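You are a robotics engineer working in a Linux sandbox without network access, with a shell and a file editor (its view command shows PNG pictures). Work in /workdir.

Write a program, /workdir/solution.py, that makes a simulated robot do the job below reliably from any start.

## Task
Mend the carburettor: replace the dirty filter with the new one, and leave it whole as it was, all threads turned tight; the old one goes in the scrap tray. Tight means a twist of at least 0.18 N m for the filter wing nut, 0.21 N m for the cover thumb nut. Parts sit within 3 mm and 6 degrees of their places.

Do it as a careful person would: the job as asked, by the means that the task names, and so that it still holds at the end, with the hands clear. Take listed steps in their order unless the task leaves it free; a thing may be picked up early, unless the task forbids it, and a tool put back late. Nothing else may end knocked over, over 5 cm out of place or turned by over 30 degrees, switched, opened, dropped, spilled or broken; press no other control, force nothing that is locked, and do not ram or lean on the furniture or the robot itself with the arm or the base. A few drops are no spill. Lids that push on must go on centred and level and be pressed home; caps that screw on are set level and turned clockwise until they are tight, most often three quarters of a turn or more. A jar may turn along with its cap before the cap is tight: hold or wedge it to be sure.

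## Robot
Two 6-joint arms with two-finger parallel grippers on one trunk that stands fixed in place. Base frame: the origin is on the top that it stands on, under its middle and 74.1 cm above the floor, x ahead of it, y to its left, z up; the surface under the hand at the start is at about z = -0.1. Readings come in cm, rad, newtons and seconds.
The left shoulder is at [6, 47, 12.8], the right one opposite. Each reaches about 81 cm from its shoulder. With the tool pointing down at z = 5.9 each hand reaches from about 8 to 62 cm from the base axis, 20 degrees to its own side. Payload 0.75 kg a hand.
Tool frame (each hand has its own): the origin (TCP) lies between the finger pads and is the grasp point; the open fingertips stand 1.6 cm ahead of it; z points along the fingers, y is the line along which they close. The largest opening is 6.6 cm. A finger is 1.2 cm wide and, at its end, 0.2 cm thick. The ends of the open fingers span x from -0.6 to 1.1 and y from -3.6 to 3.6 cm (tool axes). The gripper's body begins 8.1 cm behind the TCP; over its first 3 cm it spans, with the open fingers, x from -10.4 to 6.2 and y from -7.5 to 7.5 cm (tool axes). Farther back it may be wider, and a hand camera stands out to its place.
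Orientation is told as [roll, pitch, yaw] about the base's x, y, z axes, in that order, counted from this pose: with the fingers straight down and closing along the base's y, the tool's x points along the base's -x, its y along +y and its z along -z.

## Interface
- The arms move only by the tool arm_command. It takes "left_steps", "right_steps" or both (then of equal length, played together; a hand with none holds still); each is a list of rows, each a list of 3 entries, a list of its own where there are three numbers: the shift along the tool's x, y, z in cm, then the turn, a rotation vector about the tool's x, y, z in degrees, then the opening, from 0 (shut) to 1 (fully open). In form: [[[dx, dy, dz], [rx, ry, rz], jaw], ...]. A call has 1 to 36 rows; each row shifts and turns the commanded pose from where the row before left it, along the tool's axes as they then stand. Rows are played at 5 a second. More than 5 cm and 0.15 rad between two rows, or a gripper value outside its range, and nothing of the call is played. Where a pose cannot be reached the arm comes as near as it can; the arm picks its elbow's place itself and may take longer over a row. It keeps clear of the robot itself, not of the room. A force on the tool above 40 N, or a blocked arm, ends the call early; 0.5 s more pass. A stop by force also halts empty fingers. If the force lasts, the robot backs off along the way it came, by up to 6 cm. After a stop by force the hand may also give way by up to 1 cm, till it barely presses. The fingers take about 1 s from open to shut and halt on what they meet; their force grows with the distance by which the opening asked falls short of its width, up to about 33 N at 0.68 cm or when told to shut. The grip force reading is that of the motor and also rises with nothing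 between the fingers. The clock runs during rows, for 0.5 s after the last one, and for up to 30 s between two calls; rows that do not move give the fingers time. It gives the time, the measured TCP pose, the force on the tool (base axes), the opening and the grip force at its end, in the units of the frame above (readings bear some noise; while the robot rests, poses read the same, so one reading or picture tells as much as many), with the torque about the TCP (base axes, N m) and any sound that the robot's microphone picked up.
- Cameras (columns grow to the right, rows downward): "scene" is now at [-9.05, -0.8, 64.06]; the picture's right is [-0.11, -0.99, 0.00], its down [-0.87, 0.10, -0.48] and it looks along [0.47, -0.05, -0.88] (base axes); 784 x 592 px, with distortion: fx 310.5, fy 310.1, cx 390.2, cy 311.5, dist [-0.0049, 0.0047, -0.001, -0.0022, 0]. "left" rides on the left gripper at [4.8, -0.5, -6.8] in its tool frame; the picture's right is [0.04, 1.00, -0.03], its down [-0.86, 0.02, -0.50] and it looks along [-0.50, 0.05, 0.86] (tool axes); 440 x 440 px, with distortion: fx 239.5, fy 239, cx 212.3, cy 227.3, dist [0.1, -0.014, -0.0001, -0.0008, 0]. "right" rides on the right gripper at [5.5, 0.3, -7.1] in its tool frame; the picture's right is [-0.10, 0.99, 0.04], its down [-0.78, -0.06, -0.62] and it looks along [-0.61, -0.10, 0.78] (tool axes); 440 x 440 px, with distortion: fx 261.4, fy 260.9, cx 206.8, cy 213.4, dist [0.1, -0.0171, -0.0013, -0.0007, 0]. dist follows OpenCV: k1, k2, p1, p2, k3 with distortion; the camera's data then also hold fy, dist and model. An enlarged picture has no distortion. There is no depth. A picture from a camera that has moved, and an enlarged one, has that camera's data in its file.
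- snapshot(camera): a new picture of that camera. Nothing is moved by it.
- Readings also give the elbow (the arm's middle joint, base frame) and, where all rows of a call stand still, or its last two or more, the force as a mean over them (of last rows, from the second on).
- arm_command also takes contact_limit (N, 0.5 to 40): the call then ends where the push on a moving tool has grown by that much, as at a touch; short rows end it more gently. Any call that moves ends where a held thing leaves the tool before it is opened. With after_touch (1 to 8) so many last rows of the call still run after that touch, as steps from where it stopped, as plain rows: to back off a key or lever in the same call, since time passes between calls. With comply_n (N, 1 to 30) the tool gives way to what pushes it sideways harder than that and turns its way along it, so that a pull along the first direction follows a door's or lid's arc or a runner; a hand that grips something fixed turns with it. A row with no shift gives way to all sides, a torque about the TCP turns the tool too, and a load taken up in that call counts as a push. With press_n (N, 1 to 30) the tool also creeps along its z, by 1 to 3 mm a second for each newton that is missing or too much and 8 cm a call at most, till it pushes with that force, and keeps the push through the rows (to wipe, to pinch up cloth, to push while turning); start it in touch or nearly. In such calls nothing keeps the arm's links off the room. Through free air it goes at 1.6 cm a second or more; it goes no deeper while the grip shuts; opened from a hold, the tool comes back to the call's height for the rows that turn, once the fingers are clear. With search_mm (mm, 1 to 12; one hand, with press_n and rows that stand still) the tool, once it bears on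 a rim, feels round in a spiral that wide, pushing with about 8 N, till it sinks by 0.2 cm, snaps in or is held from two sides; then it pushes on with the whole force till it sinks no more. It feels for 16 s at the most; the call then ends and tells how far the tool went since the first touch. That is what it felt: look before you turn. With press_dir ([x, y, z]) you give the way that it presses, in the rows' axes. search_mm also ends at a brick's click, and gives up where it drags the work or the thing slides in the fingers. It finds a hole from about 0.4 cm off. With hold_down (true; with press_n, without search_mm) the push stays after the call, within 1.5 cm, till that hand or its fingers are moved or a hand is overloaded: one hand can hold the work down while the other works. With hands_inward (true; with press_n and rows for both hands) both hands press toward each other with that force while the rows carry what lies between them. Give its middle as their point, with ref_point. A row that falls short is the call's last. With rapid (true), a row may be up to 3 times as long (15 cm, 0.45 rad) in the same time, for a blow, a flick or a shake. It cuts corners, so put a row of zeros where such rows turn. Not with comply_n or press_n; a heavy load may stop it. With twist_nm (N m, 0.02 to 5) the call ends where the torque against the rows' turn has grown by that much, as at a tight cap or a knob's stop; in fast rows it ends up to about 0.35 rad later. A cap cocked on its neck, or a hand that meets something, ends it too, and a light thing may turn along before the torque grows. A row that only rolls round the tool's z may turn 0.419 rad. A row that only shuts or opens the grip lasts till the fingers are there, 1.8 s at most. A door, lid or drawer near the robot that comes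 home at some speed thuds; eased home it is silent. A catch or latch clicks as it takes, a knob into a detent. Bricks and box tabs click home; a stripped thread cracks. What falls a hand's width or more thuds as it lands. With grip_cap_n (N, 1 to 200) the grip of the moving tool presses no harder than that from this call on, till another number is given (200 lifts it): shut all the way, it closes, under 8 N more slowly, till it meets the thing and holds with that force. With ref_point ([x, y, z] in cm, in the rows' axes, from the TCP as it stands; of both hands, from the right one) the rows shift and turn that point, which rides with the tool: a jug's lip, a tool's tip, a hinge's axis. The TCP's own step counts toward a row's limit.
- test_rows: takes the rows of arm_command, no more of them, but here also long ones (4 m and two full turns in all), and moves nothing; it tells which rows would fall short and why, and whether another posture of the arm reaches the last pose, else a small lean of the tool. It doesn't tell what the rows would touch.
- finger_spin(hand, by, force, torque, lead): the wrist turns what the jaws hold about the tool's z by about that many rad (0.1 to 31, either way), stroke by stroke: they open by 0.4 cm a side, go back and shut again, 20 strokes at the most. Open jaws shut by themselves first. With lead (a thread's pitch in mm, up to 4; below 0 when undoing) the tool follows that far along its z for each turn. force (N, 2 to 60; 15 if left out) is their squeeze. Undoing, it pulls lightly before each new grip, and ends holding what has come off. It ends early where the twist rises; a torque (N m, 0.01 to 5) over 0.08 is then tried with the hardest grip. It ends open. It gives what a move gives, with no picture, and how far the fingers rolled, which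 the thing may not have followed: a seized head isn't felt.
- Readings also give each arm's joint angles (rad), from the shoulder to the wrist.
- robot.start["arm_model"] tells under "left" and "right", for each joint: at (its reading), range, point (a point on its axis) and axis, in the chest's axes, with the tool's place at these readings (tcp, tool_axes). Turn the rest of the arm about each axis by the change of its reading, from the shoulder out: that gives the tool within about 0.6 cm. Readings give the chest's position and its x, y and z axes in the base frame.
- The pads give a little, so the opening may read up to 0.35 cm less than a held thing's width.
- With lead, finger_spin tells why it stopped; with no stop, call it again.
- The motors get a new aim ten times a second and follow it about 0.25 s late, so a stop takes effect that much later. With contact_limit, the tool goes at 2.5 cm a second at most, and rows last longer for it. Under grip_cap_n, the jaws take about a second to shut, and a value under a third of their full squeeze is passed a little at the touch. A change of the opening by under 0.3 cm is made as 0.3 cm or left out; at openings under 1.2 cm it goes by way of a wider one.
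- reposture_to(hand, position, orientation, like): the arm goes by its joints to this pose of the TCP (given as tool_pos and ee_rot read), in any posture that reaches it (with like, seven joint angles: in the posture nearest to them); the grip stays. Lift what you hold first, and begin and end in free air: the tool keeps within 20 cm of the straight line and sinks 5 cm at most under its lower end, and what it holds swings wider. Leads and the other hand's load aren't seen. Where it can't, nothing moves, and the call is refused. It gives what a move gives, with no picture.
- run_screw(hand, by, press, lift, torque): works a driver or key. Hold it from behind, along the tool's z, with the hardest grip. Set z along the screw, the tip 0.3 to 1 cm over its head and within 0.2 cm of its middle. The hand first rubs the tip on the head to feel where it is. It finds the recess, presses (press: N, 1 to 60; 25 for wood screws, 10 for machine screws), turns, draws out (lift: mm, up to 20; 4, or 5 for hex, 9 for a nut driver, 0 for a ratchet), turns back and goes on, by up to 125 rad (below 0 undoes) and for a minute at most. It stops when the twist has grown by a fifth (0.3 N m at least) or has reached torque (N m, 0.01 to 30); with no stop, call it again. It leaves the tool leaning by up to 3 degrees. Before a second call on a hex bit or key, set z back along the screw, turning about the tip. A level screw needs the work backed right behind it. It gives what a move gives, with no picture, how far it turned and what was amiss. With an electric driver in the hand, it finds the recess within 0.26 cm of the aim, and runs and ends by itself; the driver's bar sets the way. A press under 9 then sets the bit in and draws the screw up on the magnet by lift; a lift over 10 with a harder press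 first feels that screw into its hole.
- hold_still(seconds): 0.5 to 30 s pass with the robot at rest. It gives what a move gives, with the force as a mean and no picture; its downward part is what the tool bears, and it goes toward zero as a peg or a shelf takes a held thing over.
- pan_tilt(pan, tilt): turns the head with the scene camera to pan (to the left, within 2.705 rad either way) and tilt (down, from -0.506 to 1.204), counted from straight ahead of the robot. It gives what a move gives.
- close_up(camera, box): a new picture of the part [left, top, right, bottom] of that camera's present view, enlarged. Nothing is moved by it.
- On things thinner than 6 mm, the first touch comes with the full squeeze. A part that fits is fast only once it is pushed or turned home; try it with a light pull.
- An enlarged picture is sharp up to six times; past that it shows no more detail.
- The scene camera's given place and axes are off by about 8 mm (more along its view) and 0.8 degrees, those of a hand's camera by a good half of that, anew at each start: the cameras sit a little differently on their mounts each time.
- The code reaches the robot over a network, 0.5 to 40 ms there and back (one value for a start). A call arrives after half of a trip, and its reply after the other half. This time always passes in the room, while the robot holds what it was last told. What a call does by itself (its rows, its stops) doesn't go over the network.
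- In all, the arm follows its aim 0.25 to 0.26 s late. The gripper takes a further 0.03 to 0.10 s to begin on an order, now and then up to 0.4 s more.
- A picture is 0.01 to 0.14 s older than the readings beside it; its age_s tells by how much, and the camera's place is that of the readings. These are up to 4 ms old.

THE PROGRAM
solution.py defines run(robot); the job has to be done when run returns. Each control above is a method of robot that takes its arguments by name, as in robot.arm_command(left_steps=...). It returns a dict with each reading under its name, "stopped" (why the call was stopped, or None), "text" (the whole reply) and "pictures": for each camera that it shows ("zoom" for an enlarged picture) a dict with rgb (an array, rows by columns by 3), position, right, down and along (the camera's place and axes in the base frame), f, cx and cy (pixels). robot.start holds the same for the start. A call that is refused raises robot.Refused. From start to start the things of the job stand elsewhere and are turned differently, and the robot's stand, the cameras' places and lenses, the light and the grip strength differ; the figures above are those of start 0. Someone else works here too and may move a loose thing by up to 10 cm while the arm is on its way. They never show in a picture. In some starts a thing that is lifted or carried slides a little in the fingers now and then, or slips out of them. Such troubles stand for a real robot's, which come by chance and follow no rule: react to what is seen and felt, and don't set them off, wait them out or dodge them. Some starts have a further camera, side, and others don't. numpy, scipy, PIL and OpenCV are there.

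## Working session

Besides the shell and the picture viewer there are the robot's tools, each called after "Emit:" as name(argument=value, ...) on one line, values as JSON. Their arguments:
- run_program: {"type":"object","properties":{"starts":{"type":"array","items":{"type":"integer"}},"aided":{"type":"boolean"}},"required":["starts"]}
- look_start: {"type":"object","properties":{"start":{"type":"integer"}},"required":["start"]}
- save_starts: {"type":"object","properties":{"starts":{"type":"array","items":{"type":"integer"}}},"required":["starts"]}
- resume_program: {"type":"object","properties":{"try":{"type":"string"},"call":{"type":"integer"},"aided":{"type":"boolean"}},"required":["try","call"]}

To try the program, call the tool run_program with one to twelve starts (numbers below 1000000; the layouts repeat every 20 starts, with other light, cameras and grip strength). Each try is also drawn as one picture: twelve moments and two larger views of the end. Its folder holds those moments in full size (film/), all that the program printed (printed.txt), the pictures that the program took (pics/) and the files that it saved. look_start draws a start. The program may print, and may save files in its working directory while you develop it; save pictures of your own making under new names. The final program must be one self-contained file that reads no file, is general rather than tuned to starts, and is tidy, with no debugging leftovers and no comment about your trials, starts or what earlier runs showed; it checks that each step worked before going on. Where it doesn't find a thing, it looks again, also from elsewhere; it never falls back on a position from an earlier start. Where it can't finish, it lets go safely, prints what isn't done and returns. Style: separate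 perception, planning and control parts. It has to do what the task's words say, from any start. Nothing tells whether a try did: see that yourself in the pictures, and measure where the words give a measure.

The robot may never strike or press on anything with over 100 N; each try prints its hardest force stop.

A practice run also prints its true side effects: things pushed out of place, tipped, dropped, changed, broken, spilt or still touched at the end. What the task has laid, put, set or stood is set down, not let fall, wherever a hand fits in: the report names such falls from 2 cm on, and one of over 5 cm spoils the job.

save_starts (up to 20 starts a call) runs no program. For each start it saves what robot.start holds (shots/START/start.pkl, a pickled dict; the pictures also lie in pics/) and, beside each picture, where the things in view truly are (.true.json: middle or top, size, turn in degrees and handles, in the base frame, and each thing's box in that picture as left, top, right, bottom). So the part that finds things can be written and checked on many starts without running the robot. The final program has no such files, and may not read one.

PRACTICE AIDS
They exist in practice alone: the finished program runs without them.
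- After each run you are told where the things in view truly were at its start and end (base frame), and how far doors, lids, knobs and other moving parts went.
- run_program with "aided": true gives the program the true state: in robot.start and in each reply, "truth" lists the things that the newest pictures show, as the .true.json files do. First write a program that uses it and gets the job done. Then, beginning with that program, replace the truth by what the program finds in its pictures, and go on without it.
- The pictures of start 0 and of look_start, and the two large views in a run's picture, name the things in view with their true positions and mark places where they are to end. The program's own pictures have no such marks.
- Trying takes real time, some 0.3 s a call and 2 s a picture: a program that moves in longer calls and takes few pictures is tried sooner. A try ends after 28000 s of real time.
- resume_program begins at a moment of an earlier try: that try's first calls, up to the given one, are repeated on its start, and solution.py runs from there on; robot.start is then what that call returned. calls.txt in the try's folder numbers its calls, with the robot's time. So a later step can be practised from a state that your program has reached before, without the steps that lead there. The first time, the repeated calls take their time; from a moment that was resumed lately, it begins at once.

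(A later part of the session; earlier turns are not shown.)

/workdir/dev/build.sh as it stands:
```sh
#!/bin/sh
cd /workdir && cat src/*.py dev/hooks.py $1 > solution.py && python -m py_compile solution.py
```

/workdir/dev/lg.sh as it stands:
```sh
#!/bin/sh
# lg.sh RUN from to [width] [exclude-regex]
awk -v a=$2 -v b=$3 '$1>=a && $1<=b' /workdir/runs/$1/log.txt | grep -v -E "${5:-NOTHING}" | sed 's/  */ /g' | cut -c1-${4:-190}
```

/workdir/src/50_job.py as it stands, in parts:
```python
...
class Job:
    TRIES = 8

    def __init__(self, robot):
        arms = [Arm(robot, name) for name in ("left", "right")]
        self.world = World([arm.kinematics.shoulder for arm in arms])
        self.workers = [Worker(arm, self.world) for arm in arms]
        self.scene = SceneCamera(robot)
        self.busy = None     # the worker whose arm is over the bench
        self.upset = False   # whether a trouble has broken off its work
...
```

```bash
cd /workdir && sh dev/lg.sh 040_start140 726 1020 200 'none\|TRAY\|FILTER\|COVER\|THUMB\|anchor\|back_off\|fetch\|locate' | cut -c1-210
```

```text
 726 1376 SOUND heard: thud <T wing [26.7, 33.6, 16.8] y60 t41>
 726 1376 back_off <T wing [32.5, 39.9, 0.6] y-168 t127>
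 731 1383 locate[0.5s] #731 TRAY 0.96 d [-0.2 0.05 -0.01] [23.4 -23.5 -0.02] yaw 89 lean [0.83 -0.94]
 732 1383 locate[0.1s] #732 NEW_FILTER 0.89 d [-0.02 -0.02 -0.] [17.44 1.13 -0.] yaw 1 lean [0.41 0.1]
 733 1383 locate[0.1s] #733 COVER 0.88 d [-0.36 -0.52 0.03] [5.64 20.48 0.03] yaw -31 lean [0.09 0.1]
 734 1383 locate[0.1s] #734 DIRTY_FILTER 0.82 d [-0.49 -0.22 0.02] [23.32 -23.51 0.47] yaw -8 lean [0.01 0.01]
 735 1383 locate[0.6s] #735 THUMB_NUT 0.75 d [-0.58 -0.52 0.] [17.41 26.48 0.01] yaw 110 lean [0.01 0.01]
 736 1383 locate[2.2s] #736 WING_NUT none
 736 1383 locate[3.9s] #736 WING_NUT none
 736 1383 locate[3.8s] #736 WING_NUT none
 736 1383 locate[3.8s] #736 WING_NUT 0.53 d [5.8 6.66 -0.01] [32.03 39.43 1.11] yaw 13 lean [9.92 -52.23] v
 736 1383 confirm wing nut [32.03 39.43 1.11] yaw 13 lean [9.92 -52.23] v
 738 1402 locate[1.1s] #738 WING_NUT none
 738 1402 locate[1.9s] #738 WING_NUT none
 738 1402 locate[1.9s] #738 WING_NUT none
 738 1402 locate[1.9s] #738 WING_NUT 0.64 d [1.55 1.11 -0.03] [33.04 39.87 1.09] yaw 9 lean [7.6 -52.91] v
 738 1402 fetch wing nut Site[30.78 7.02 14.6] y0 (left)
 738 1402 take Pick(wing nut w3.65 y102 t45)
 741 1418 locate[0.4s] #741 WING_NUT none
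 741 1418 locate[0.7s] #741 WING_NUT none
 741 1418 locate[0.7s] #741 WING_NUT none
 741 1418 locate[0.7s] #741 WING_NUT 0.62 d [1.48 1.12 -0.04] [32.97 39.87 1.09] yaw 11 lean [9.01 -52.38] v
 741 1418 take Pick(wing nut w3.65 y101 t45)
 743 1421 locate[0.4s] #743 WING_NUT none
 743 1421 locate[0.7s] #743 WING_NUT none
 743 1421 locate[0.7s] #743 WING_NUT none
 743 1421 locate[0.7s] #743 WING_NUT 0.64 d [0.57 0.71 -0.01] [32.99 39.91 1.11] yaw 11 lean [8.87 -52.63] v
 748 1429 . settle (3) | l [2.4 31.98 1.16] y-259 t 45.1 F [-1.7 1.8 -0.8] M -0.03 gap 6.60
 749 1431 . shut (1) | l [2.4 31.96 1.16] y-259 t 45.0 F [0.3 0.2 0.9] M -0.01 gap 3.69
 750 1433 set_down Site[27. 30. 0.] tip 90 y1 <T wing [32.6, 39.7, 3.5] y-168 t126>
 752 1439 locate[0.0s] #752 WING_NUT 0.63 d [-0.06 0.04 0.05] [27.85 29.85 4.05] yaw -89 lean [-88.96 -0.94] v HOLD [-0.58 0.04 1.54] yaw -89 lean [81.05 0.47] v <T wing [26.5, 30.4, 4.0] y92 t91>
 762 1446 . lower (10) True | l [-3.62 22.88 1.29] y2 t 9.0 F [-1.8 -0.8 11.] M 0.00 gap 3.69 foot [-2.94 22.95 0.74] <T wing [26.4, 30.5, 0.7] y92 t90>
 765 1450 take Pick(wing nut w3.65 y181 t-45) <T wing [26.4, 30.9, 0.7] y92 t90>
 768 1464 locate[0.4s] #768 WING_NUT none
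 768 1464 locate[0.8s] #768 WING_NUT none
 768 1464 locate[0.8s] #768 WING_NUT 0.60 d [1.52 0.24 -0.07] [27.65 30.2 0.74] yaw -89 lean [-89.32 -0.67]
 768 1464 locate[0.8s] #768 WING_NUT none
 776 1474 . settle (6) | l [-4.24 23.17 0.85] y-181 t -45.8 F [-0.8 0.2 2.8] M -0.06 gap 6.58
 777 1478 . shut (1) | l [-3.94 23.27 1.2] y-181 t -46.5 F [0.6 4.1 8.8] M -0.03 gap 1.82 <T wing [26.3, 31.3, 1.2] y95 t55>
 777 1478 !! clasp Trouble the fingers missed the wing nut
 777 1478 back_off
 783 1494 locate[0.5s] #783 TRAY 0.96 d [-0.2 0.05 -0.01] [23.4 -23.5 -0.02] yaw 89 lean [0.82 -0.94] <T wing [27.3, 31.2, 0.8] y131 t0>
 784 1494 locate[0.2s] #784 NEW_FILTER 0.87 d [-0.02 -0.03 -0.] [17.44 1.13 -0.] yaw 2 lean [0.42 0.12]
 785 1494 locate[0.2s] #785 COVER 0.88 d [-0.36 -0.52 0.03] [5.64 20.48 0.03] yaw -32 lean [0.09 0.1]
 786 1494 locate[0.1s] #786 DIRTY_FILTER 0.82 d [-0.5 -0.22 0.02] [23.32 -23.51 0.47] yaw -8 lean [0.01 0.]
 787 1494 locate[0.7s] #787 THUMB_NUT 0.77 d [-0.58 -0.52 0.] [17.41 26.48 0.01] yaw 111 lean [0.01 0.01]
 788 1494 locate[3.8s] #788 WING_NUT none
 788 1494 fetch wing nut Site[30.78 7.02 14.6] y0 (left)
 788 1494 take Pick(wing nut w3.65 y181 t-45)
 791 1513 locate[0.4s] #791 WING_NUT 0.82 d [1.03 0.26 -0.01] [27.84 30.45 -0.01] yaw 130 lean [-0.56 -0.34]
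 791 1513 locate[0.8s] #791 WING_NUT none
 791 1513 locate[0.9s] #791 WING_NUT none
 791 1513 locate[0.9s] #791 WING_NUT 0.48 d [1.56 0.25 -0.03] [27.68 30.43 1.09] yaw 99 lean [52.81 6.78] v
 791 1513 take Pick(wing nut w1.42 y-73 t0)
 794 1525 locate[0.4s] #794 WING_NUT 0.80 d [0.05 0.07 0.02] [27.88 30.51 0.03] yaw 130 lean [0.27 0.09]
 794 1525 locate[0.8s] #794 WING_NUT 0.41 d [0.83 -1.42 0.03] [27.81 29.03 0.83] yaw 123 lean [57.41 32.47] v
 794 1525 locate[0.8s] #794 WING_NUT none
 794 1525 locate[0.8s] #794 WING_NUT 0.41 d [0.7 0.16 0.01] [27.84 30.6 1.13] yaw 16 lean [12.97 -50.53] v
 804 1536 . settle (8) | l [-2.85 23.52 0.67] y-72 t -0.0 F [-0.8 3.6 5.4] M -0.05 gap 6.60
 805 1538 . shut (1) | l [-2.88 23.29 0.69] y-72 t 0.5 F [-0.7 1.4 0.1] M -0.06 gap 1.38
 807 1540 locate[0.0s] #807 WING_NUT 0.70 d [-0.01 -0. -0.02] [28.08 30.34 3.07] yaw 130 lean [-0.19 0.8] HOLD [0.21 0.04 1.58] yaw -22 lean [-0.11 -0.17] v <T wing [27.5, 31.0, 3.8] y131 t0>
 809 1544 SOUND heard: thud <T wing [26.6, 33.5, 13.9] y130 t33>
 809 1544 back_off <T wing [37.1, 21.4, 0.8] y-170 t1>
 814 1553 locate[0.5s] #814 TRAY 0.96 d [-0.2 0.05 -0.01] [23.4 -23.5 -0.02] yaw 89 lean [0.83 -0.94] <T wing [37.1, 21.4, 0.8] y-170 t0>
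 815 1553 locate[0.2s] #815 NEW_FILTER 0.86 d [-0.02 -0.02 -0.] [17.44 1.13 -0.] yaw 2 lean [0.42 0.11]
 816 1553 locate[0.2s] #816 COVER 0.88 d [-0.36 -0.52 0.03] [5.64 20.48 0.03] yaw -32 lean [0.09 0.11]
 817 1553 locate[0.1s] #817 DIRTY_FILTER 0.81 d [-0.49 -0.22 0.01] [23.33 -23.51 0.46] yaw -13 lean [-0.01 0.01]
 818 1553 locate[0.7s] #818 THUMB_NUT 0.77 d [-0.58 -0.52 0.] [17.41 26.48 0.01] yaw 109 lean [0. 0.01]
 819 1553 locate[2.6s] #819 WING_NUT none
 819 1553 locate[4.5s] #819 WING_NUT none
 819 1553 locate[4.5s] #819 WING_NUT none
 819 1553 locate[4.7s] #819 WING_NUT none
 820 1553 locate[1.7s] #820 WING_NUT none
 820 1553 locate[2.8s] #820 WING_NUT none
 820 1553 locate[2.8s] #820 WING_NUT 0.41 d [7.25 -5.77 -0.] [15.83 27.33 0.8] yaw 51 lean [50.7 -39.3]
 820 1553 locate[2.9s] #820 WING_NUT none
 820 1553 confirm wing nut [15.83 27.33 0.8] yaw 51 lean [50.7 -39.3]
 822 1587 locate[1.2s] #822 WING_NUT none
 822 1587 locate[2.1s] #822 WING_NUT none
 822 1587 locate[2.0s] #822 WING_NUT none
 822 1587 locate[2.0s] #822 WING_NUT none
 824 1599 locate[2.3s] #824 WING_NUT 0.78 d [9.89 4.84 -0.01] [36.87 20.39 -0.01] yaw 10 lean [-0.05 0.26]
 824 1599 fetch wing nut Site[30.78 7.02 14.6] y0 (left)
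 824 1599 take Pick(wing nut w1.42 y-12 t10)
 826 1609 locate[0.4s] #826 WING_NUT 0.84 d [0.61 0.22 -0.] [37.47 20.61 0.] yaw 9 lean [-0.3 0.23]
 826 1609 locate[0.8s] #826 WING_NUT none
 826 1609 locate[0.8s] #826 WING_NUT none
 826 1609 locate[0.9s] #826 WING_NUT 0.44 d [1.11 0.24 -0.09] [37.29 20.63 1.04] yaw 72 lean [50.92 -14.42] v
 839 1622 . settle (11) | l [6.63 13.59 0.85] y-12 t 9.9 F [-4.1 3.8 0.2] M 0.00 gap 6.60
 840 1624 . shut (1) | l [6.8 13.54 0.89] y-13 t 10.4 F [-1.2 1.3 0.6] M -0.06 gap 1.38
 841 1626 set_down Site[27. 33. 0.] y-54 <T wing [37.1, 21.2, 3.8] y-170 t0>
 843 1630 locate[0.0s] #843 WING_NUT 0.60 d [0.04 -0.04 -0.07] [27.02 33.14 2.65] yaw -31 lean [-0.67 -0.24] HOLD [0.23 0.05 1.83] yaw 158 lean [-9.58 -0.76] v <T wing [26.4, 33.7, 3.4] y150 t1>
 852 1636 . lower (9) True | l [-3.75 25.85 0.88] y-54 t 9.8 F [-5.7 2.2 20.6] M 0.04 gap 1.40 foot [-3.76 25.93 -0.08] <T wing [26.4, 33.6, 0.8] y150 t0>
 855 1640 take Pick(wing nut w1.42 y-54 t0)
 857 1641 locate[0.4s] #857 WING_NUT 0.84 d [-0.01 0.05 0.01] [27. 33. 0.02] yaw 149 lean [0.1 0.34]
 857 1641 locate[0.9s] #857 WING_NUT none
 857 1641 locate[0.8s] #857 WING_NUT none
 857 1641 locate[0.9s] #857 WING_NUT 0.43 d [0.6 0.15 0.04] [26.92 33.11 1.16] yaw 38 lean [29.4 -39.33] v
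 862 1649 . settle (3) | l [-3.78 26.01 0.67] y-54 t -0.2 F [-2.3 1.3 1.9] M -0.15 gap 6.55
 863 1651 . shut (1) | l [-3.82 26. 0.68] y-54 t -0.3 F [-1.7 1.4 -0.1] M -0.16 gap 1.38 <T wing [26.4, 33.6, 0.8] y149 t0>
 865 1653 locate[0.0s] #865 WING_NUT 0.71 d [0.03 -0.01 0.01] [27.13 32.86 3.14] yaw 148 lean [-0.21 0.85] HOLD [-0.07 0.04 1.55] yaw -22 lean [0.86 0.02] v <T wing [26.5, 33.5, 3.9] y150 t0>
 867 1661 SOUND heard: thud <T wing [27.0, 33.8, 15.3] y-129 t44>
 867 1661 back_off <T wing [35.8, 51.8, 0.6] y107 t124>
 872 1668 locate[0.5s] #872 TRAY 0.96 d [-0.2 0.05 -0.01] [23.4 -23.5 -0.02] yaw 89 lean [0.83 -0.94] <T wing [35.9, 51.7, 0.6] y107 t127>
 873 1668 locate[0.2s] #873 NEW_FILTER 0.88 d [-0.02 -0.02 -0.] [17.44 1.13 -0.] yaw 2 lean [0.42 0.11]
 874 1668 locate[0.1s] #874 COVER 0.87 d [-0.36 -0.52 0.02] [5.64 20.49 0.03] yaw -31 lean [0.09 0.1]
 875 1668 locate[0.1s] #875 DIRTY_FILTER 0.82 d [-0.49 -0.22 0.02] [23.32 -23.51 0.46] yaw -8 lean [0.01 0.]
 876 1668 locate[0.7s] #876 THUMB_NUT 0.77 d [-0.58 -0.52 0.] [17.41 26.48 0.01] yaw 99 lean [0. 0.01]
 877 1668 locate[2.6s] #877 WING_NUT none
 877 1668 locate[4.5s] #877 WING_NUT none
 877 1668 locate[4.5s] #877 WING_NUT none
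 877 1668 locate[4.6s] #877 WING_NUT 0.41 d [13. -5.98 -0.01] [39.31 26.94 1.11] yaw -96 lean [-54.23 4.58] v
 877 1668 confirm wing nut [39.31 26.94 1.11] yaw -96 lean [-54.23 4.58] v
 879 1691 locate[1.2s] #879 WING_NUT none
 879 1691 locate[2.2s] #879 WING_NUT none
 879 1691 locate[2.2s] #879 WING_NUT none
 879 1691 locate[2.2s] #879 WING_NUT none
 881 1703 locate[1.7s] #881 WING_NUT none
 881 1703 locate[2.8s] #881 WING_NUT none
 881 1703 locate[2.8s] #881 WING_NUT none
 881 1703 locate[2.9s] #881 WING_NUT none
 882 1703 locate[2.3s] #882 WING_NUT none
 882 1703 locate[4.0s] #882 WING_NUT none
 882 1703 locate[4.1s] #882 WING_NUT 0.40 d [2.27 -3.68 -0.01] [28.42 11.69 0.8] yaw 18 lean [18.01 -71.99]
 882 1703 locate[4.2s] #882 WING_NUT 0.41 d [11.77 -0.23 -0.] [38.08 15.14 1.12] yaw -94 lean [-54.47 3.41] v
 882 1703 confirm wing nut [28.42 11.69 0.8] yaw 18 lean [18.01 -71.99]
 884 1734 locate[3.4s] #884 WING_NUT none
 884 1734 locate[6.5s] #884 WING_NUT none
 884 1734 locate[6.3s] #884 WING_NUT none
 884 1734 locate[6.1s] #884 WING_NUT none
 886 1762 locate[2.7s] #886 WING_NUT none
 886 1762 locate[4.3s] #886 WING_NUT 0.45 d [7.87 0.37 -0.01] [34.01 50.84 0.79] yaw 62 lean [62.6 -27.4]
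 886 1762 locate[4.4s] #886 WING_NUT none
 886 1762 locate[4.4s] #886 WING_NUT 0.68 d [8.62 -0.22 -0.] [34.92 50.24 1.12] yaw 107 lean [49.98 13.75] v
 886 1762 fetch wing nut Site[30.78 7.02 14.6] y0 (left)
 886 1762 take Pick(wing nut w3.65 y17 t-45)
 888 1785 locate[0.4s] #888 WING_NUT none
 888 1785 locate[0.7s] #888 WING_NUT none
 888 1785 locate[0.7s] #888 WING_NUT none
 888 1785 locate[0.6s] #888 WING_NUT 0.62 d [1.28 0.43 -0.11] [36.16 50.87 1.02] yaw 105 lean [53.07 12.38] v
 888 1785 take Pick(wing nut w3.65 y15 t-45)
 890 1788 locate[0.4s] #890 WING_NUT none
 890 1788 locate[0.7s] #890 WING_NUT none
 890 1788 locate[0.7s] #890 WING_NUT none
 890 1788 locate[0.7s] #890 WING_NUT 0.56 d [0.04 -0.17 0.01] [36.19 50.88 1.13] yaw 106 lean [50.16 12.71] v
 897 1797 . settle (5) | l [6.27 44.09 0.88] y16 t -44.8 F [-5.2 -1.2 -0.2] M 0.09 gap 6.60
 898 1799 . shut (1) | l [6.29 44.13 0.97] y16 t -44.8 F [-3.4 -0.7 0.4] M 0.01 gap 3.69 <T wing [35.9, 51.8, 0.6] y107 t127>
 899 1802 set_down Site[18. 18. 0.] tip 90 y12 <T wing [36.1, 51.8, 3.4] y107 t126>
 901 1809 locate[0.0s] #901 WING_NUT 0.48 d [0.02 0.02 -0.12] [17.07 17.97 3.7] yaw 102 lean [77.82 12.17] v HOLD [0.72 -0. 1.55] yaw 90 lean [-82.54 -0.28] v <T wing [17.5, 18.6, 3.8] y104 t90>
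 910 1815 . lower (9) True | l [-12.67 11.09 1.12] y13 t -7.5 F [1.2 -0.4 9.3] M 0.01 gap 3.69 foot [-13.45 10.9 0.57] <T wing [17.8, 18.6, 0.7] y104 t92>
 913 1819 take Pick(wing nut w3.65 y-168 t45) <T wing [17.7, 18.8, 0.7] y105 t90>
 916 1833 locate[0.5s] #916 WING_NUT none
 916 1833 locate[0.7s] #916 WING_NUT 0.64 d [-0.17 0.04 -0.04] [17.14 18.16 0.76] yaw 104 lean [75.79 14.2]
 916 1833 locate[0.7s] #916 WING_NUT 0.40 d [0.63 0.24 -0.03] [17.94 18.36 0.77] yaw -76 lean [-76.24 -13.76]
 916 1833 locate[1.0s] #916 WING_NUT none
 924 1843 . settle (6) | l [-12.42 11.34 1.15] y-164 t 44.8 F [1.9 3.1 23.3] M -0.15 gap 6.58
 925 1849 FORCE left [2.2, 8.5, 24.2]
 925 1849 . shut (1) | l [-12.61 11.74 1.12] y-166 t 44.7 F [2.2 8.5 24.2] M 0.02 gap 4.00 <T wing [17.6, 19.0, 0.7] y106 t90>
 925 1849 !! clasp Trouble the fingers missed the wing nut
 925 1849 back_off
 931 1864 locate[0.6s] #931 TRAY 0.96 d [-0.19 0.05 -0.01] [23.41 -23.5 -0.02] yaw 89 lean [0.83 -0.94] <T wing [17.5, 19.1, 0.7] y109 t90>
 932 1864 locate[0.2s] #932 NEW_FILTER 0.88 d [-0.02 -0.02 -0.] [17.44 1.13 -0.] yaw 2 lean [0.42 0.11]
 933 1864 locate[0.2s] #933 COVER 0.88 d [-0.36 -0.52 0.03] [5.64 20.48 0.03] yaw -32 lean [0.09 0.11]
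 934 1864 locate[0.1s] #934 DIRTY_FILTER 0.82 d [-0.5 -0.22 0.02] [23.32 -23.51 0.47] yaw -7 lean [0.02 0.01]
 935 1864 locate[0.7s] #935 THUMB_NUT 0.75 d [-0.58 -0.52 0.] [17.41 26.48 0.] yaw 100 lean [0. 0.]
 936 1864 locate[3.7s] #936 WING_NUT none
 936 1864 fetch wing nut Site[30.78 7.02 14.6] y0 (left)
 936 1864 take Pick(wing nut w3.65 y-166 t45)
 939 1882 locate[0.5s] #939 WING_NUT none
 939 1882 locate[1.0s] #939 WING_NUT 0.64 d [-0.08 -0.05 -0.06] [17.03 18.32 0.74] yaw 108 lean [71.57 18.43]
 939 1882 locate[0.9s] #939 WING_NUT none
 939 1882 locate[0.9s] #939 WING_NUT none
 956 1899 . settle (15) | l [-12.73 11.67 1.12] y-162 t 44.8 F [-1.4 6.4 14.7] M 0.10 gap 6.60
 957 1903 . shut (1) | l [-12.34 11.37 1.15] y-162 t 44.0 F [0. 5. 13.1] M -0.03 gap 3.35 <T wing [17.6, 18.7, 0.8] y121 t99>
 958 1905 STOP stopped in row 2 (left hand): the held thing left the tool; the commanded pose is now the measured one
 958 1905 !! take Dropped the wing nut slipped from the fingers <T wing [17.2, 19.4, 0.7] y140 t90>
 958 1905 back_off
 962 1910 . anchor (1) | l [-9.89 12.06 6.01] y-161 t 43.1 F [0. 0.2 -3.7] M -0.07 gap 6.60
 965 1922 locate[0.6s] #965 TRAY 0.96 d [-0.2 0.05 -0.01] [23.4 -23.5 -0.02] yaw 89 lean [0.83 -0.94]
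 966 1922 locate[0.2s] #966 NEW_FILTER 0.87 d [-0.02 -0.03 -0.] [17.44 1.13 -0.] yaw 2 lean [0.42 0.12]
 967 1922 locate[0.2s] #967 COVER 0.88 d [-0.36 -0.52 0.03] [5.64 20.49 0.03] yaw -31 lean [0.08 0.1]
 968 1922 locate[0.1s] #968 DIRTY_FILTER 0.82 d [-0.5 -0.21 0.02] [23.32 -23.51 0.47] yaw -8 lean [0.02 -0.]
 969 1922 locate[0.7s] #969 THUMB_NUT 0.76 d [-0.57 -0.52 0.] [17.41 26.48 0.] yaw 108 lean [0.01 0.]
 969 1922 fetch wing nut Site[30.78 7.02 14.6] y0 (left)
 970 1922 locate[2.5s] #970 WING_NUT none
 970 1922 locate[4.3s] #970 WING_NUT 0.60 d [-1.97 -0.71 -0.] [16.55 17.85 0.8] yaw 139 lean [40.73 49.27] v
 970 1922 locate[4.3s] #970 WING_NUT none
 970 1922 locate[4.4s] #970 WING_NUT none
 970 1922 confirm wing nut [16.55 17.85 0.8] yaw 139 lean [40.73 49.27] v
 972 1945 locate[1.4s] #972 WING_NUT none
 972 1945 locate[2.4s] #972 WING_NUT 0.70 d [0.68 -0.21 -0.01] [16.94 18.28 0.79] yaw 138 lean [42.09 47.86] v
 972 1945 locate[2.4s] #972 WING_NUT 0.54 d [0.65 -0.19 0.04] [16.91 18.3 0.84] yaw 136 lean [43.52 46.44] v
 972 1945 locate[2.4s] #972 WING_NUT none
 972 1945 take Pick(wing nut w3.65 y-131 t45)
 974 1960 locate[0.5s] #974 WING_NUT none
 974 1960 locate[0.6s] #974 WING_NUT 0.71 d [0.75 -0.24 -0.04] [17. 18.26 0.76] yaw 139 lean [41.02 48.98]
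 974 1960 locate[0.6s] #974 WING_NUT 0.42 d [0.74 -0.18 -0.02] [16.99 18.31 0.78] yaw 136 lean [44.26 45.74]
 974 1960 locate[0.8s] #974 WING_NUT none
 983 1970 . settle (7) | l [-13.06 12.08 1.14] y-130 t 45.0 F [1.5 3.6 10.1] M -0.02 gap 6.60
 984 1974 . shut (1) | l [-13.31 12.17 1.15] y-131 t 44.7 F [-4.9 3. 9.9] M -0.07 gap 3.56 <T wing [17.0, 19.5, 0.7] y148 t90>
 985 1976 set_down Site[27. 33. 0.] y26 <T wing [17.2, 19.3, 3.8] y148 t90>
 988 1987 locate[0.0s] #988 WING_NUT 0.62 d [0.05 -0.16 -0.16] [27.04 32.87 2.68] yaw -81 lean [1.84 -0.9] HOLD [-0.54 0.08 2.03] yaw -78 lean [43.25 -1.33] v <T wing [26.5, 33.4, 3.6] y-82 t8>
 996 1993 STOP stopped in row 1 (left hand): the held thing left the tool; the commanded pose is now the measured one <T wing [26.3, 33.5, 0.9] y-82 t7>
 996 1993 !! lower Dropped the wing nut slipped from the fingers <T wing [26.9, 34.2, 0.8] y-147 t0>
 996 1993 back_off
1000 1998 . anchor (1) | l [-1.4 27.03 5.18] y26 t -42.7 F [-0.2 -0.8 -3.5] M 0.02 gap 6.55 <T wing [27.1, 33.9, 0.8] y-147 t0>
1002 2003 locate[0.5s] #1002 TRAY 0.96 d [-0.19 0.05 -0.01] [23.41 -23.5 -0.02] yaw 89 lean [0.83 -0.94]
1003 2003 locate[0.2s] #1003 NEW_FILTER 0.87 d [-0.02 -0.03 -0.] [17.44 1.13 0.] yaw 2 lean [0.42 0.12]
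1004 2003 locate[0.2s] #1004 COVER 0.89 d [-0.36 -0.52 0.03] [5.64 20.48 0.03] yaw -33 lean [0.09 0.1]
1005 2003 locate[0.1s] #1005 DIRTY_FILTER 0.82 d [-0.5 -0.22 0.02] [23.32 -23.51 0.47] yaw -7 lean [0.03 0.01]
1006 2003 locate[0.7s] #1006 THUMB_NUT 0.76 d [-0.58 -0.52 0.] [17.41 26.48 0.01] yaw 111 lean [0.01 0.01]
1006 2003 fetch wing nut Site[30.78 7.02 14.6] y0 (left)
1007 2003 locate[2.5s] #1007 WING_NUT 0.81 d [-0.98 -0.59 -0.01] [26.89 32.83 -0.01] yaw 33 lean [0.12 0.16]
1007 2003 take Pick(wing nut w1.42 y11 t0)
1009 2012 locate[0.4s] #1009 WING_NUT 0.79 d [0.8 0.47 -0.01] [27.69 33.3 -0.01] yaw 32 lean [-0.25 0.27]
1009 2012 locate[1.0s] #1009 WING_NUT none
1009 2012 locate[0.9s] #1009 WING_NUT none
1009 2012 locate[0.9s] #1009 WING_NUT 0.49 d [1.34 0.43 -0.04] [27.54 33.26 1.08] yaw 100 lean [52.53 8.16] v
1009 2012 take Pick(wing nut w1.42 y10 t0)
1011 2016 locate[0.4s] #1011 WING_NUT 0.79 d [0.02 -0. 0.05] [27.7 33.3 0.05] yaw 33 lean [-0.31 0.34]
1011 2016 locate[0.8s] #1011 WING_NUT none
1011 2016 locate[1.0s] #1011 WING_NUT none
1011 2016 locate[1.0s] #1011 WING_NUT 0.45 d [0.57 -0.03 0.06] [27.57 33.27 1.18] yaw 112 lean [47.53 17.29] v
1017 2025 . settle (4) | l [-3.08 26.31 0.67] y10 t -0.1 F [0.4 0.7 0.6] M -0.06 gap 6.55
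1018 2026 . shut (1) | l [-3.1 26.27 0.67] y10 t -0.2 F [-0.8 0.3 -0.6] M 0.04 gap 1.38
1020 2028 locate[0.0s] #1020 WING_NUT 0.68 d [-0.04 0.03 -0.03] [27.78 33.21 3.2] yaw 32 lean [-1.12 0.48] HOLD [-0. 0.04 1.55] yaw 158 lean [1.08 0.54] v <T wing [27.2, 33.8, 3.9] y-147 t0>
```

```bash
cd /workdir && cat dev/lg.sh && sed -i 's/TRIES = 8/TRIES = 12/' src/50_job.py && sh dev/build.sh && timeout 300 python dev/t_plan.py 2>&1 | tail -4 | cut -c1-250
```

```text
#!/bin/sh
# lg.sh RUN from to [width] [exclude-regex]
awk -v a=$2 -v b=$3 '$1>=a && $1<=b' /workdir/runs/$1/log.txt | grep -v -E "${5:-NOTHING}" | sed 's/  */ /g' | cut -c1-${4:-190}
16 l:thu0 (-320) l:cov0 l:win0 (-260) l:dir30 l:new0 l:win0 l:cov0 l:thu0 1s
17 l:thu0 (-320) l:cov0 l:win0 (-246) r:dir10 r:new10 l:new10 l:win0 l:cov0 l:thu0 1s
18 l:thu0 (-320) l:cov0 l:win0 (-265) l:dir30 l:new0 l:win0 l:cov0 l:thu0 1s
19 l:thu0 (-320) l:cov0 l:win0 (-253) r:dir30 l:new0 l:win0 l:cov0 l:thu0 1s
```

Emit:
run_program(starts=[154,170], aided=true)

```text
start 154: the program ran to its end; ended at 1310 s after 760 calls; force stops 0; side effects: none; picture: runs/041_start154/film.png
truly, at the start (base frame, cm): new filter middle [27.3, 16.9, 2.1], turned -161.0 degrees; filter cover middle [18.8, 12.0, 12.6], turned -88.0 degrees; cover thumb nut middle [18.8, 12.0, 18.1], turned 53.0 degrees; scrap tray top [12.8, -16.4, -0.4], turned -91.0 degrees; leaflet middle [43.9, 24.7, 12.5], turned -96.0 degrees
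truly, at the end (base frame, cm): new filter middle [18.7, 12.0, 10.9], turned 168.0 degrees; filter cover middle [18.8, 11.9, 12.6], turned -86.0 degrees; cover thumb nut middle [18.8, 12.0, 18.0], turned 11.0 degrees; dirty filter middle [13.6, -16.7, 2.5], turned -81.0 degrees; scrap tray top [12.8, -16.4, -0.4], turned -91.0 degrees; leaflet middle [43.9, 24.7, 12.5], turned -96.0 degrees
Done.
peak 24 cpu 85 ['364:the new filter is not where it was']

start 170: the program ran to its end; ended at 1279 s after 744 calls; force stops 0; side effects: none; picture: runs/041_start170/film.png
truly, at the start (base frame, cm): new filter middle [31.0, 4.5, 2.1], turned 163.0 degrees; filter cover middle [20.6, 7.1, 12.6], turned -92.0 degrees; cover thumb nut middle [20.6, 7.1, 18.2], turned 145.0 degrees; scrap tray top [14.9, -8.4, -0.4], turned 109.0 degrees; leaflet middle [49.0, -1.1, 12.5], turned -83.0 degrees
truly, at the end (base frame, cm): new filter middle [20.7, 7.1, 10.9], turned 113.0 degrees; filter cover middle [20.6, 7.1, 12.6], turned -90.0 degrees; cover thumb nut middle [20.6, 7.1, 18.0], turned 113.0 degrees; dirty filter middle [15.1, -8.4, 2.5], turned -141.0 degrees
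Done.
peak 22 cpu 70
```

```bash
cd /workdir && for r in 154 170; do grep "NEW_FILTER\|confirm\|take \|set_down\|feel_in" runs/041_start$r/log.txt | sed 's/  */ /g' | cut -c1-130 | grep -v none; echo; done
```

```text
 80 267 locate[0.3s] #80 NEW_FILTER 0.68 d [7.93 16.57 0.03] [27.93 16.57 -0.62] yaw 1 lean [-0.51 -0.17]
 141 372 set_down Site[9. 24. -0.66] y-103
 157 398 take Pick(cover w3.9 y-69 t0)
 163 413 set_down Site[24. 30. -0.66] y-43
 317 613 set_down Site[6. 15. -0.66] y-150
 332 641 take Pick(dirty filter w5.5 y-69 t20)
 341 665 set_down Site[13.57 -16.9 -0.42] y-63
 362 696 take Pick(new filter w5.5 y26 t0)
 364 704 !! take Trouble the new filter is not where it was
 374 715 locate[0.5s] #374 NEW_FILTER 0.67 d [0.97 -9.75 -0.02] [28.9 6.82 -0.68] yaw -0 lean [0.23 0.24]
 374 715 take Pick(new filter w5.5 y-40 t0)
 377 729 locate[0.0s] #377 NEW_FILTER 0.88 d [0.02 0.11 -0.15] [28.93 6.94 -0.81] yaw -1 lean [-0.7 0.09]
 377 729 locate[0.0s] #377 NEW_FILTER 0.73 d [-0.05 0.12 -0.16] [28.86 6.95 4.99] yaw 179 lean [0.69 -0.01] v
 383 740 locate[0.0s] #383 NEW_FILTER 0.88 d [-0.12 0.01 0.14] [19.17 11.56 19.45] yaw -33 lean [-0.04 -0.01] HOLD [-0.04 -0.04 5.
 426 771 locate[0.0s] #426 NEW_FILTER 0.77 d [0.01 0.03 -0.01] [19.27 11.55 8.11] yaw -33 lean [0.09 -0.04] HOLD [-0.01 -0.02 5.15
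 431 775 locate[0.0s] #431 NEW_FILTER 0.79 d [-0.03 -0.05 -0.05] [19.26 11.55 8.1] yaw -1 lean [-0.32 -0.09]
 431 775 take Pick(wing nut w1.42 y-196 t0)
 596 1051 take Pick(cover w3.9 y-43 t0)
 646 1100 take Pick(thumb nut w2.95 y-102 t0)

 70 231 locate[0.2s] #70 NEW_FILTER 0.49 d [10.63 4.16 -0.05] [30.63 4.16 5.07] yaw 179 lean [-0.25 0.41] v
 70 231 confirm new filter [30.63 4.16 5.07] yaw 179 lean [-0.25 0.41] v
 72 241 locate[0.1s] #72 NEW_FILTER 0.84 d [0.01 -0.04 -0.13] [30.63 4.14 -0.8] yaw -1 lean [0.44 -0.42]
 72 241 locate[0.1s] #72 NEW_FILTER 0.72 d [0.06 -0.08 -0.13] [30.68 4.1 5.] yaw 178 lean [-0.44 0.36] v
 128 334 set_down Site[12. 24. -0.67] y-95
 143 360 take Pick(cover w3.9 y-70 t0)
 149 376 set_down Site[24. 30. -0.67] y-43
 342 608 set_down Site[6. 15. -0.67] y-70
 355 631 take Pick(dirty filter w5.5 y-70 t0)
 364 653 set_down Site[14.74 -8.63 -0.37] y-121
 388 685 take Pick(new filter w5.5 y104 t45)
 391 698 locate[0.0s] #391 NEW_FILTER 0.44 d [0.15 -0.01 -0.04] [30.76 4.17 -0.71] yaw -2 lean [-0.1 0.08]
 393 711 take Pick(new filter w5.5 y-20 t0)
 396 721 locate[0.0s] #396 NEW_FILTER 0.87 d [0.04 -0.07 -0.18] [30.8 4.1 -0.85] yaw 2 lean [0.23 0.04]
 396 721 locate[0.1s] #396 NEW_FILTER 0.73 d [0.07 -0.07 -0.18] [30.83 4.11 4.94] yaw 180 lean [-0.22 -0.03] v
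 402 734 locate[0.0s] #402 NEW_FILTER 0.78 d [0.15 0.11 -0.] [20.5 7.06 19.13] yaw -51 lean [0.06 -0.39] HOLD [0.04 0.07 5.26] yaw
 443 764 locate[0.0s] #443 NEW_FILTER 0.73 d [-0.1 0.05 0.03] [20.38 6.81 7.99] yaw -50 lean [0.6 -0.29] HOLD [0.13 -0. 5.22] yaw 
 448 769 locate[0.0s] #448 NEW_FILTER 0.85 d [0.05 -0.08 -0.15] [20.42 6.83 7.98] yaw 3 lean [0.71 -0.19]
 448 769 take Pick(wing nut w1.42 y-70 t0)
 584 1014 take Pick(cover w3.9 y-43 t0)
 630 1062 take Pick(thumb nut w2.95 y-95 t0)
```

Emit:
run_program(starts=[146,147,151,153,155,156,157,158,159,168,172,160], aided=true)

```text
start 146: the program ran to its end; ended at 1215 s after 777 calls; force stops 0; side effects: none; picture: runs/042_start146/film.png
truly, at the start (base frame, cm): new filter middle [32.5, -6.6, 2.4], turned -30.0 degrees; filter cover middle [22.9, 12.0, 12.9], turned -89.0 degrees; cover thumb nut middle [22.9, 12.0, 18.3], turned -89.0 degrees; scrap tray top [18.4, -17.0, -0.1], turned -94.0 degrees; scrap tray middle [18.4, -17.0, 1.1], turned -94.0 degrees; leaflet middle [49.9, 3.2, 12.8], turned -85.0 degrees
truly, at the end (base frame, cm): new filter middle [22.9, 12.0, 11.2], turned -26.0 degrees; filter cover middle [22.9, 11.9, 12.9], turned -89.0 degrees; cover thumb nut middle [22.9, 12.0, 18.3], turned 166.0 degrees; dirty filter middle [18.8, -18.0, 2.8], turned -82.0 degrees; scrap tray top [18.5, -17.2, -0.1], turned -94.0 degrees; scrap tray middle [18.5, -17.2, 1.1], turned -94.0 degrees
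Done.
peak 23 cpu 30

start 147: the program ran to its end; ended at 1176 s after 704 calls; force stops 0; side effects: none; picture: runs/042_start147/film.png
truly, at the start (base frame, cm): new filter middle [24.2, 3.3, 2.1], turned -90.0 degrees; filter cover middle [29.1, 12.2, 12.6], turned -83.0 degrees; cover thumb nut middle [29.1, 12.2, 18.1], turned 156.0 degrees; scrap tray top [27.5, -18.4, -0.4], turned -79.0 degrees; scrap tray middle [27.5, -18.4, 0.8], turned -79.0 degrees; leaflet middle [56.8, 2.7, 12.5], turned -89.0 degrees
truly, at the end (base frame, cm): new filter middle [29.0, 12.3, 10.9], turned -38.0 degrees; filter cover middle [29.1, 12.1, 12.6], turned -83.0 degrees; cover thumb nut middle [29.1, 12.2, 18.0], turned 84.0 degrees; dirty filter middle [27.6, -17.9, 2.5], turned -99.0 degrees; scrap tray top [27.5, -18.6, -0.4], turned -79.0 degrees; scrap tray middle [27.5, -18.6, 0.8], turned -79.0 degrees
Done.
peak 23 cpu 31

start 151: the program ran to its end; ended at 1151 s after 709 calls; force stops 0; side effects: none; picture: runs/042_start151/film.png
truly, at the start (base frame, cm): new filter middle [18.1, 7.8, 2.8], turned 167.0 degrees; filter cover middle [29.2, 11.8, 13.3], turned -83.0 degrees; cover thumb nut middle [29.2, 11.8, 18.8], turned 98.0 degrees; scrap tray top [38.1, -11.5, 0.3], turned 63.0 degrees; leaflet middle [57.5, 19.6, 13.1], turned -82.0 degrees; scrap tray middle [38.1, -11.5, 1.5], turned 63.0 degrees
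truly, at the end (base frame, cm): new filter middle [29.2, 11.7, 11.6], turned 123.0 degrees; filter cover middle [29.3, 11.7, 13.3], turned -83.0 degrees; cover thumb nut middle [29.2, 11.8, 18.7], turned 84.0 degrees; dirty filter middle [37.5, -12.1, 3.2], turned -89.0 degrees; scrap tray top [38.2, -11.6, 0.3], turned 63.0 degrees; leaflet middle [57.5, 19.6, 13.1], turned -82.0 degrees
Done.
peak 22 cpu 29

start 153: the program ran to its end; ended at 1194 s after 718 calls; force stops 0; side effects: none; picture: runs/042_start153/film.png
truly, at the start (base frame, cm): new filter middle [26.7, -5.1, 2.7], turned 150.0 degrees; filter cover middle [22.2, 8.0, 13.2], turned -93.0 degrees; cover thumb nut middle [22.2, 8.0, 18.7], turned 76.0 degrees; scrap tray top [12.9, -23.5, 0.2], turned -104.0 degrees; scrap tray middle [12.9, -23.5, 1.4], turned -104.0 degrees; leaflet middle [50.3, 10.4, 13.0], turned -82.0 degrees
truly, at the end (base frame, cm): filter cover middle [22.2, 7.9, 13.2], turned -92.0 degrees; cover thumb nut middle [22.2, 8.0, 18.6], turned -51.0 degrees; dirty filter middle [12.7, -23.7, 3.1], turned -155.0 degrees; scrap tray middle [12.9, -23.4, 1.4], turned -104.0 degrees
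Done.
peak 23 cpu 34 ['329:the new filter is not where it was']

start 155: the program ran to its end; ended at 1304 s after 846 calls; force stops 0; side effects: none; picture: runs/042_start155/film.png
truly, at the start (base frame, cm): new filter middle [31.8, -5.3, 2.6], turned -74.0 degrees; filter cover middle [31.4, 12.7, 13.1], turned -87.0 degrees; cover thumb nut middle [31.4, 12.7, 18.5], turned -87.0 degrees; scrap tray top [26.9, -16.8, 0.1], turned -101.0 degrees; scrap tray middle [26.9, -16.8, 1.3], turned -101.0 degrees; leaflet middle [54.3, 22.9, 13.0], turned -86.0 degrees
truly, at the end (base frame, cm): new filter middle [31.4, 12.6, 11.4], turned -30.0 degrees; filter cover middle [31.3, 12.7, 13.1], turned -92.0 degrees; cover thumb nut middle [31.4, 12.7, 18.5], turned 138.0 degrees; dirty filter middle [26.7, -17.2, 3.0], turned -71.0 degrees; scrap tray top [27.0, -16.9, 0.1], turned -101.0 degrees; leaflet middle [54.3, 22.9, 13.0], turned -86.0 degrees; scrap tray middle [27.0, -16.9, 1.3], turned -101.0 degrees
Done.
peak 21 cpu 34 ['185:the cover slipped from the fingers', '219:the fingers missed the wing nut']

start 156: the program ran to its end; ended at 1264 s after 795 calls; force stops 0; side effects: none; picture: runs/042_start156/film.png
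truly, at the start (base frame, cm): new filter middle [19.6, 5.6, 2.2], turned 162.0 degrees; filter cover middle [29.1, 10.8, 12.7], turned -94.0 degrees; cover thumb nut middle [29.1, 10.8, 18.2], turned 130.0 degrees; scrap tray top [18.4, -19.5, -0.3], turned -100.0 degrees; scrap tray middle [18.4, -19.5, 0.9], turned -100.0 degrees; leaflet middle [54.9, -3.1, 12.6], turned -95.0 degrees
truly, at the end (base frame, cm): new filter middle [29.0, 10.7, 11.0], turned -94.0 degrees; filter cover middle [29.1, 10.7, 12.7], turned -87.0 degrees; cover thumb nut middle [29.1, 10.8, 18.1], turned 37.0 degrees; dirty filter middle [18.5, -21.2, 2.6], turned -119.0 degrees; scrap tray top [18.4, -19.6, -0.3], turned -101.0 degrees; scrap tray middle [18.4, -19.6, 0.9], turned -101.0 degrees
Done.
peak 22 cpu 35 ['583:the cover is not where it was']

start 157: the program ran to its end; ended at 1248 s after 738 calls; force stops 0; side effects: none; picture: runs/042_start157/film.png
truly, at the start (base frame, cm): new filter middle [35.5, -17.2, 2.8], turned 143.0 degrees; filter cover middle [21.4, 1.9, 13.3], turned -92.0 degrees; cover thumb nut middle [21.4, 1.9, 18.8], turned -29.0 degrees; scrap tray top [13.5, -28.6, 0.3], turned -104.0 degrees; scrap tray middle [13.5, -28.6, 1.5], turned -104.0 degrees
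truly, at the end (base frame, cm): filter cover middle [21.3, 1.9, 13.3], turned -89.0 degrees; cover thumb nut middle [21.4, 1.9, 18.7], turned -65.0 degrees; dirty filter middle [12.8, -28.9, 3.2], turned -139.0 degrees; scrap tray top [13.5, -28.5, 0.3], turned -104.0 degrees; scrap tray middle [13.5, -28.5, 1.5], turned -104.0 degrees
Done.
peak 22 cpu 35 ['352:the new filter is not where it was']

start 158: the program ran to its end; ended at 1218 s after 754 calls; force stops 0; side effects: none; picture: runs/042_start158/film.png
truly, at the start (base frame, cm): new filter middle [36.8, 0.6, 2.2], turned 41.0 degrees; filter cover middle [32.1, 12.5, 12.7], turned -87.0 degrees; cover thumb nut middle [32.1, 12.5, 18.1], turned 69.0 degrees; scrap tray top [27.5, -17.9, -0.3], turned -93.0 degrees; scrap tray middle [27.5, -17.9, 0.9], turned -93.0 degrees; leaflet middle [60.4, 11.3, 12.5], turned -76.0 degrees
truly, at the end (base frame, cm): new filter middle [32.1, 12.4, 11.0], turned 70.0 degrees; filter cover middle [32.1, 12.5, 12.7], turned -87.0 degrees; cover thumb nut middle [32.1, 12.5, 18.1], turned -3.0 degrees; dirty filter middle [27.5, -18.2, 2.6], turned -104.0 degrees; scrap tray top [27.6, -18.2, -0.3], turned -92.0 degrees; scrap tray middle [27.6, -18.2, 0.9], turned -92.0 degrees
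Done.
peak 23 cpu 34 ['356:the new filter is not where it was']

start 159: the program ran to its end; ended at 1140 s after 735 calls; force stops 0; side effects: none; picture: runs/042_start159/film.png
truly, at the start (base frame, cm): new filter middle [19.4, -3.6, 2.2], turned 98.0 degrees; filter cover middle [24.0, 9.4, 12.7], turned -91.0 degrees; cover thumb nut middle [24.0, 9.4, 18.2], turned 120.0 degrees; scrap tray top [16.3, -22.4, -0.3], turned -105.0 degrees; scrap tray middle [16.3, -22.4, 0.9], turned -105.0 degrees; leaflet middle [52.0, 0.4, 12.5], turned -86.0 degrees
truly, at the end (base frame, cm): new filter middle [24.0, 9.3, 11.0], turned 123.0 degrees; filter cover middle [23.9, 9.3, 12.7], turned -91.0 degrees; cover thumb nut middle [24.0, 9.4, 18.1], turned 77.0 degrees; dirty filter middle [17.0, -22.2, 2.6], turned -137.0 degrees; scrap tray top [16.4, -22.3, -0.3], turned -105.0 degrees; scrap tray middle [16.4, -22.3, 0.9], turned -105.0 degrees
Done.
peak 21 cpu 29

start 168: the program ran to its end; ended at 1191 s after 762 calls; force stops 0; side effects: none; picture: runs/042_start168/film.png
truly, at the start (base frame, cm): new filter middle [37.3, -25.4, 2.6], turned -153.0 degrees; filter cover middle [29.7, -1.1, 13.1], turned -96.0 degrees; cover thumb nut middle [29.7, -1.1, 18.6], turned -146.0 degrees; scrap tray top [18.4, -30.8, 0.1], turned -106.0 degrees; scrap tray middle [18.4, -30.8, 1.3], turned -106.0 degrees
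truly, at the end (base frame, cm): filter cover middle [29.7, -1.2, 13.1], turned -96.0 degrees; cover thumb nut middle [29.7, -1.1, 18.5], turned 141.0 degrees; dirty filter middle [18.1, -30.8, 3.0], turned -142.0 degrees; scrap tray top [18.5, -30.7, 0.1], turned -106.0 degrees; scrap tray middle [18.5, -30.7, 1.3], turned -106.0 degrees
Done.
peak 19 cpu 28

start 172: the program ran to its end; ended at 1267 s after 796 calls; force stops 0; side effects: none; picture: runs/042_start172/film.png
truly, at the start (base frame, cm): new filter middle [3.0, 13.8, 2.3], turned -144.0 degrees; filter cover middle [11.5, 5.3, 12.8], turned -90.0 degrees; cover thumb nut middle [11.5, 5.3, 18.3], turned 54.0 degrees; scrap tray top [3.7, -25.0, -0.2], turned -90.0 degrees; leaflet middle [37.9, 4.6, 12.6], turned -90.0 degrees; scrap tray middle [3.7, -25.0, 1.0], turned -90.0 degrees
truly, at the end (base frame, cm): filter cover middle [11.5, 5.4, 12.8], turned -92.0 degrees; cover thumb nut middle [11.5, 5.3, 18.2], turned 8.0 degrees; dirty filter middle [4.1, -24.7, 2.7], turned 2.0 degrees
Done.
peak 23 cpu 30

start 160: the program ran to its end; ended at 1311 s after 792 calls; force stops 0; side effects: none; picture: runs/042_start160/film.png
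truly, at the start (base frame, cm): new filter middle [17.5, 2.0, 2.8], turned 49.0 degrees; filter cover middle [30.7, 7.7, 13.3], turned -93.0 degrees; cover thumb nut middle [30.7, 7.7, 18.8], turned 178.0 degrees; scrap tray top [23.3, -22.6, 0.3], turned -91.0 degrees; scrap tray middle [23.3, -22.6, 1.5], turned -91.0 degrees; leaflet middle [47.5, 7.2, 13.2], turned -96.0 degrees
truly, at the end (base frame, cm): new filter middle [30.7, 7.8, 11.6], turned 69.0 degrees; filter cover middle [30.8, 7.7, 13.3], turned -101.0 degrees; cover thumb nut middle [30.7, 7.7, 18.7], turned -103.0 degrees; dirty filter middle [22.2, -22.4, 3.2], turned -148.0 degrees; scrap tray top [23.4, -22.5, 0.3], turned -91.0 degrees; scrap tray middle [23.4, -22.5, 1.5], turned -91.0 degrees
Done.
peak 23 cpu 40 ['131:the thumb nut slipped from the fingers', '574:the cover slipped from the fingers']
```

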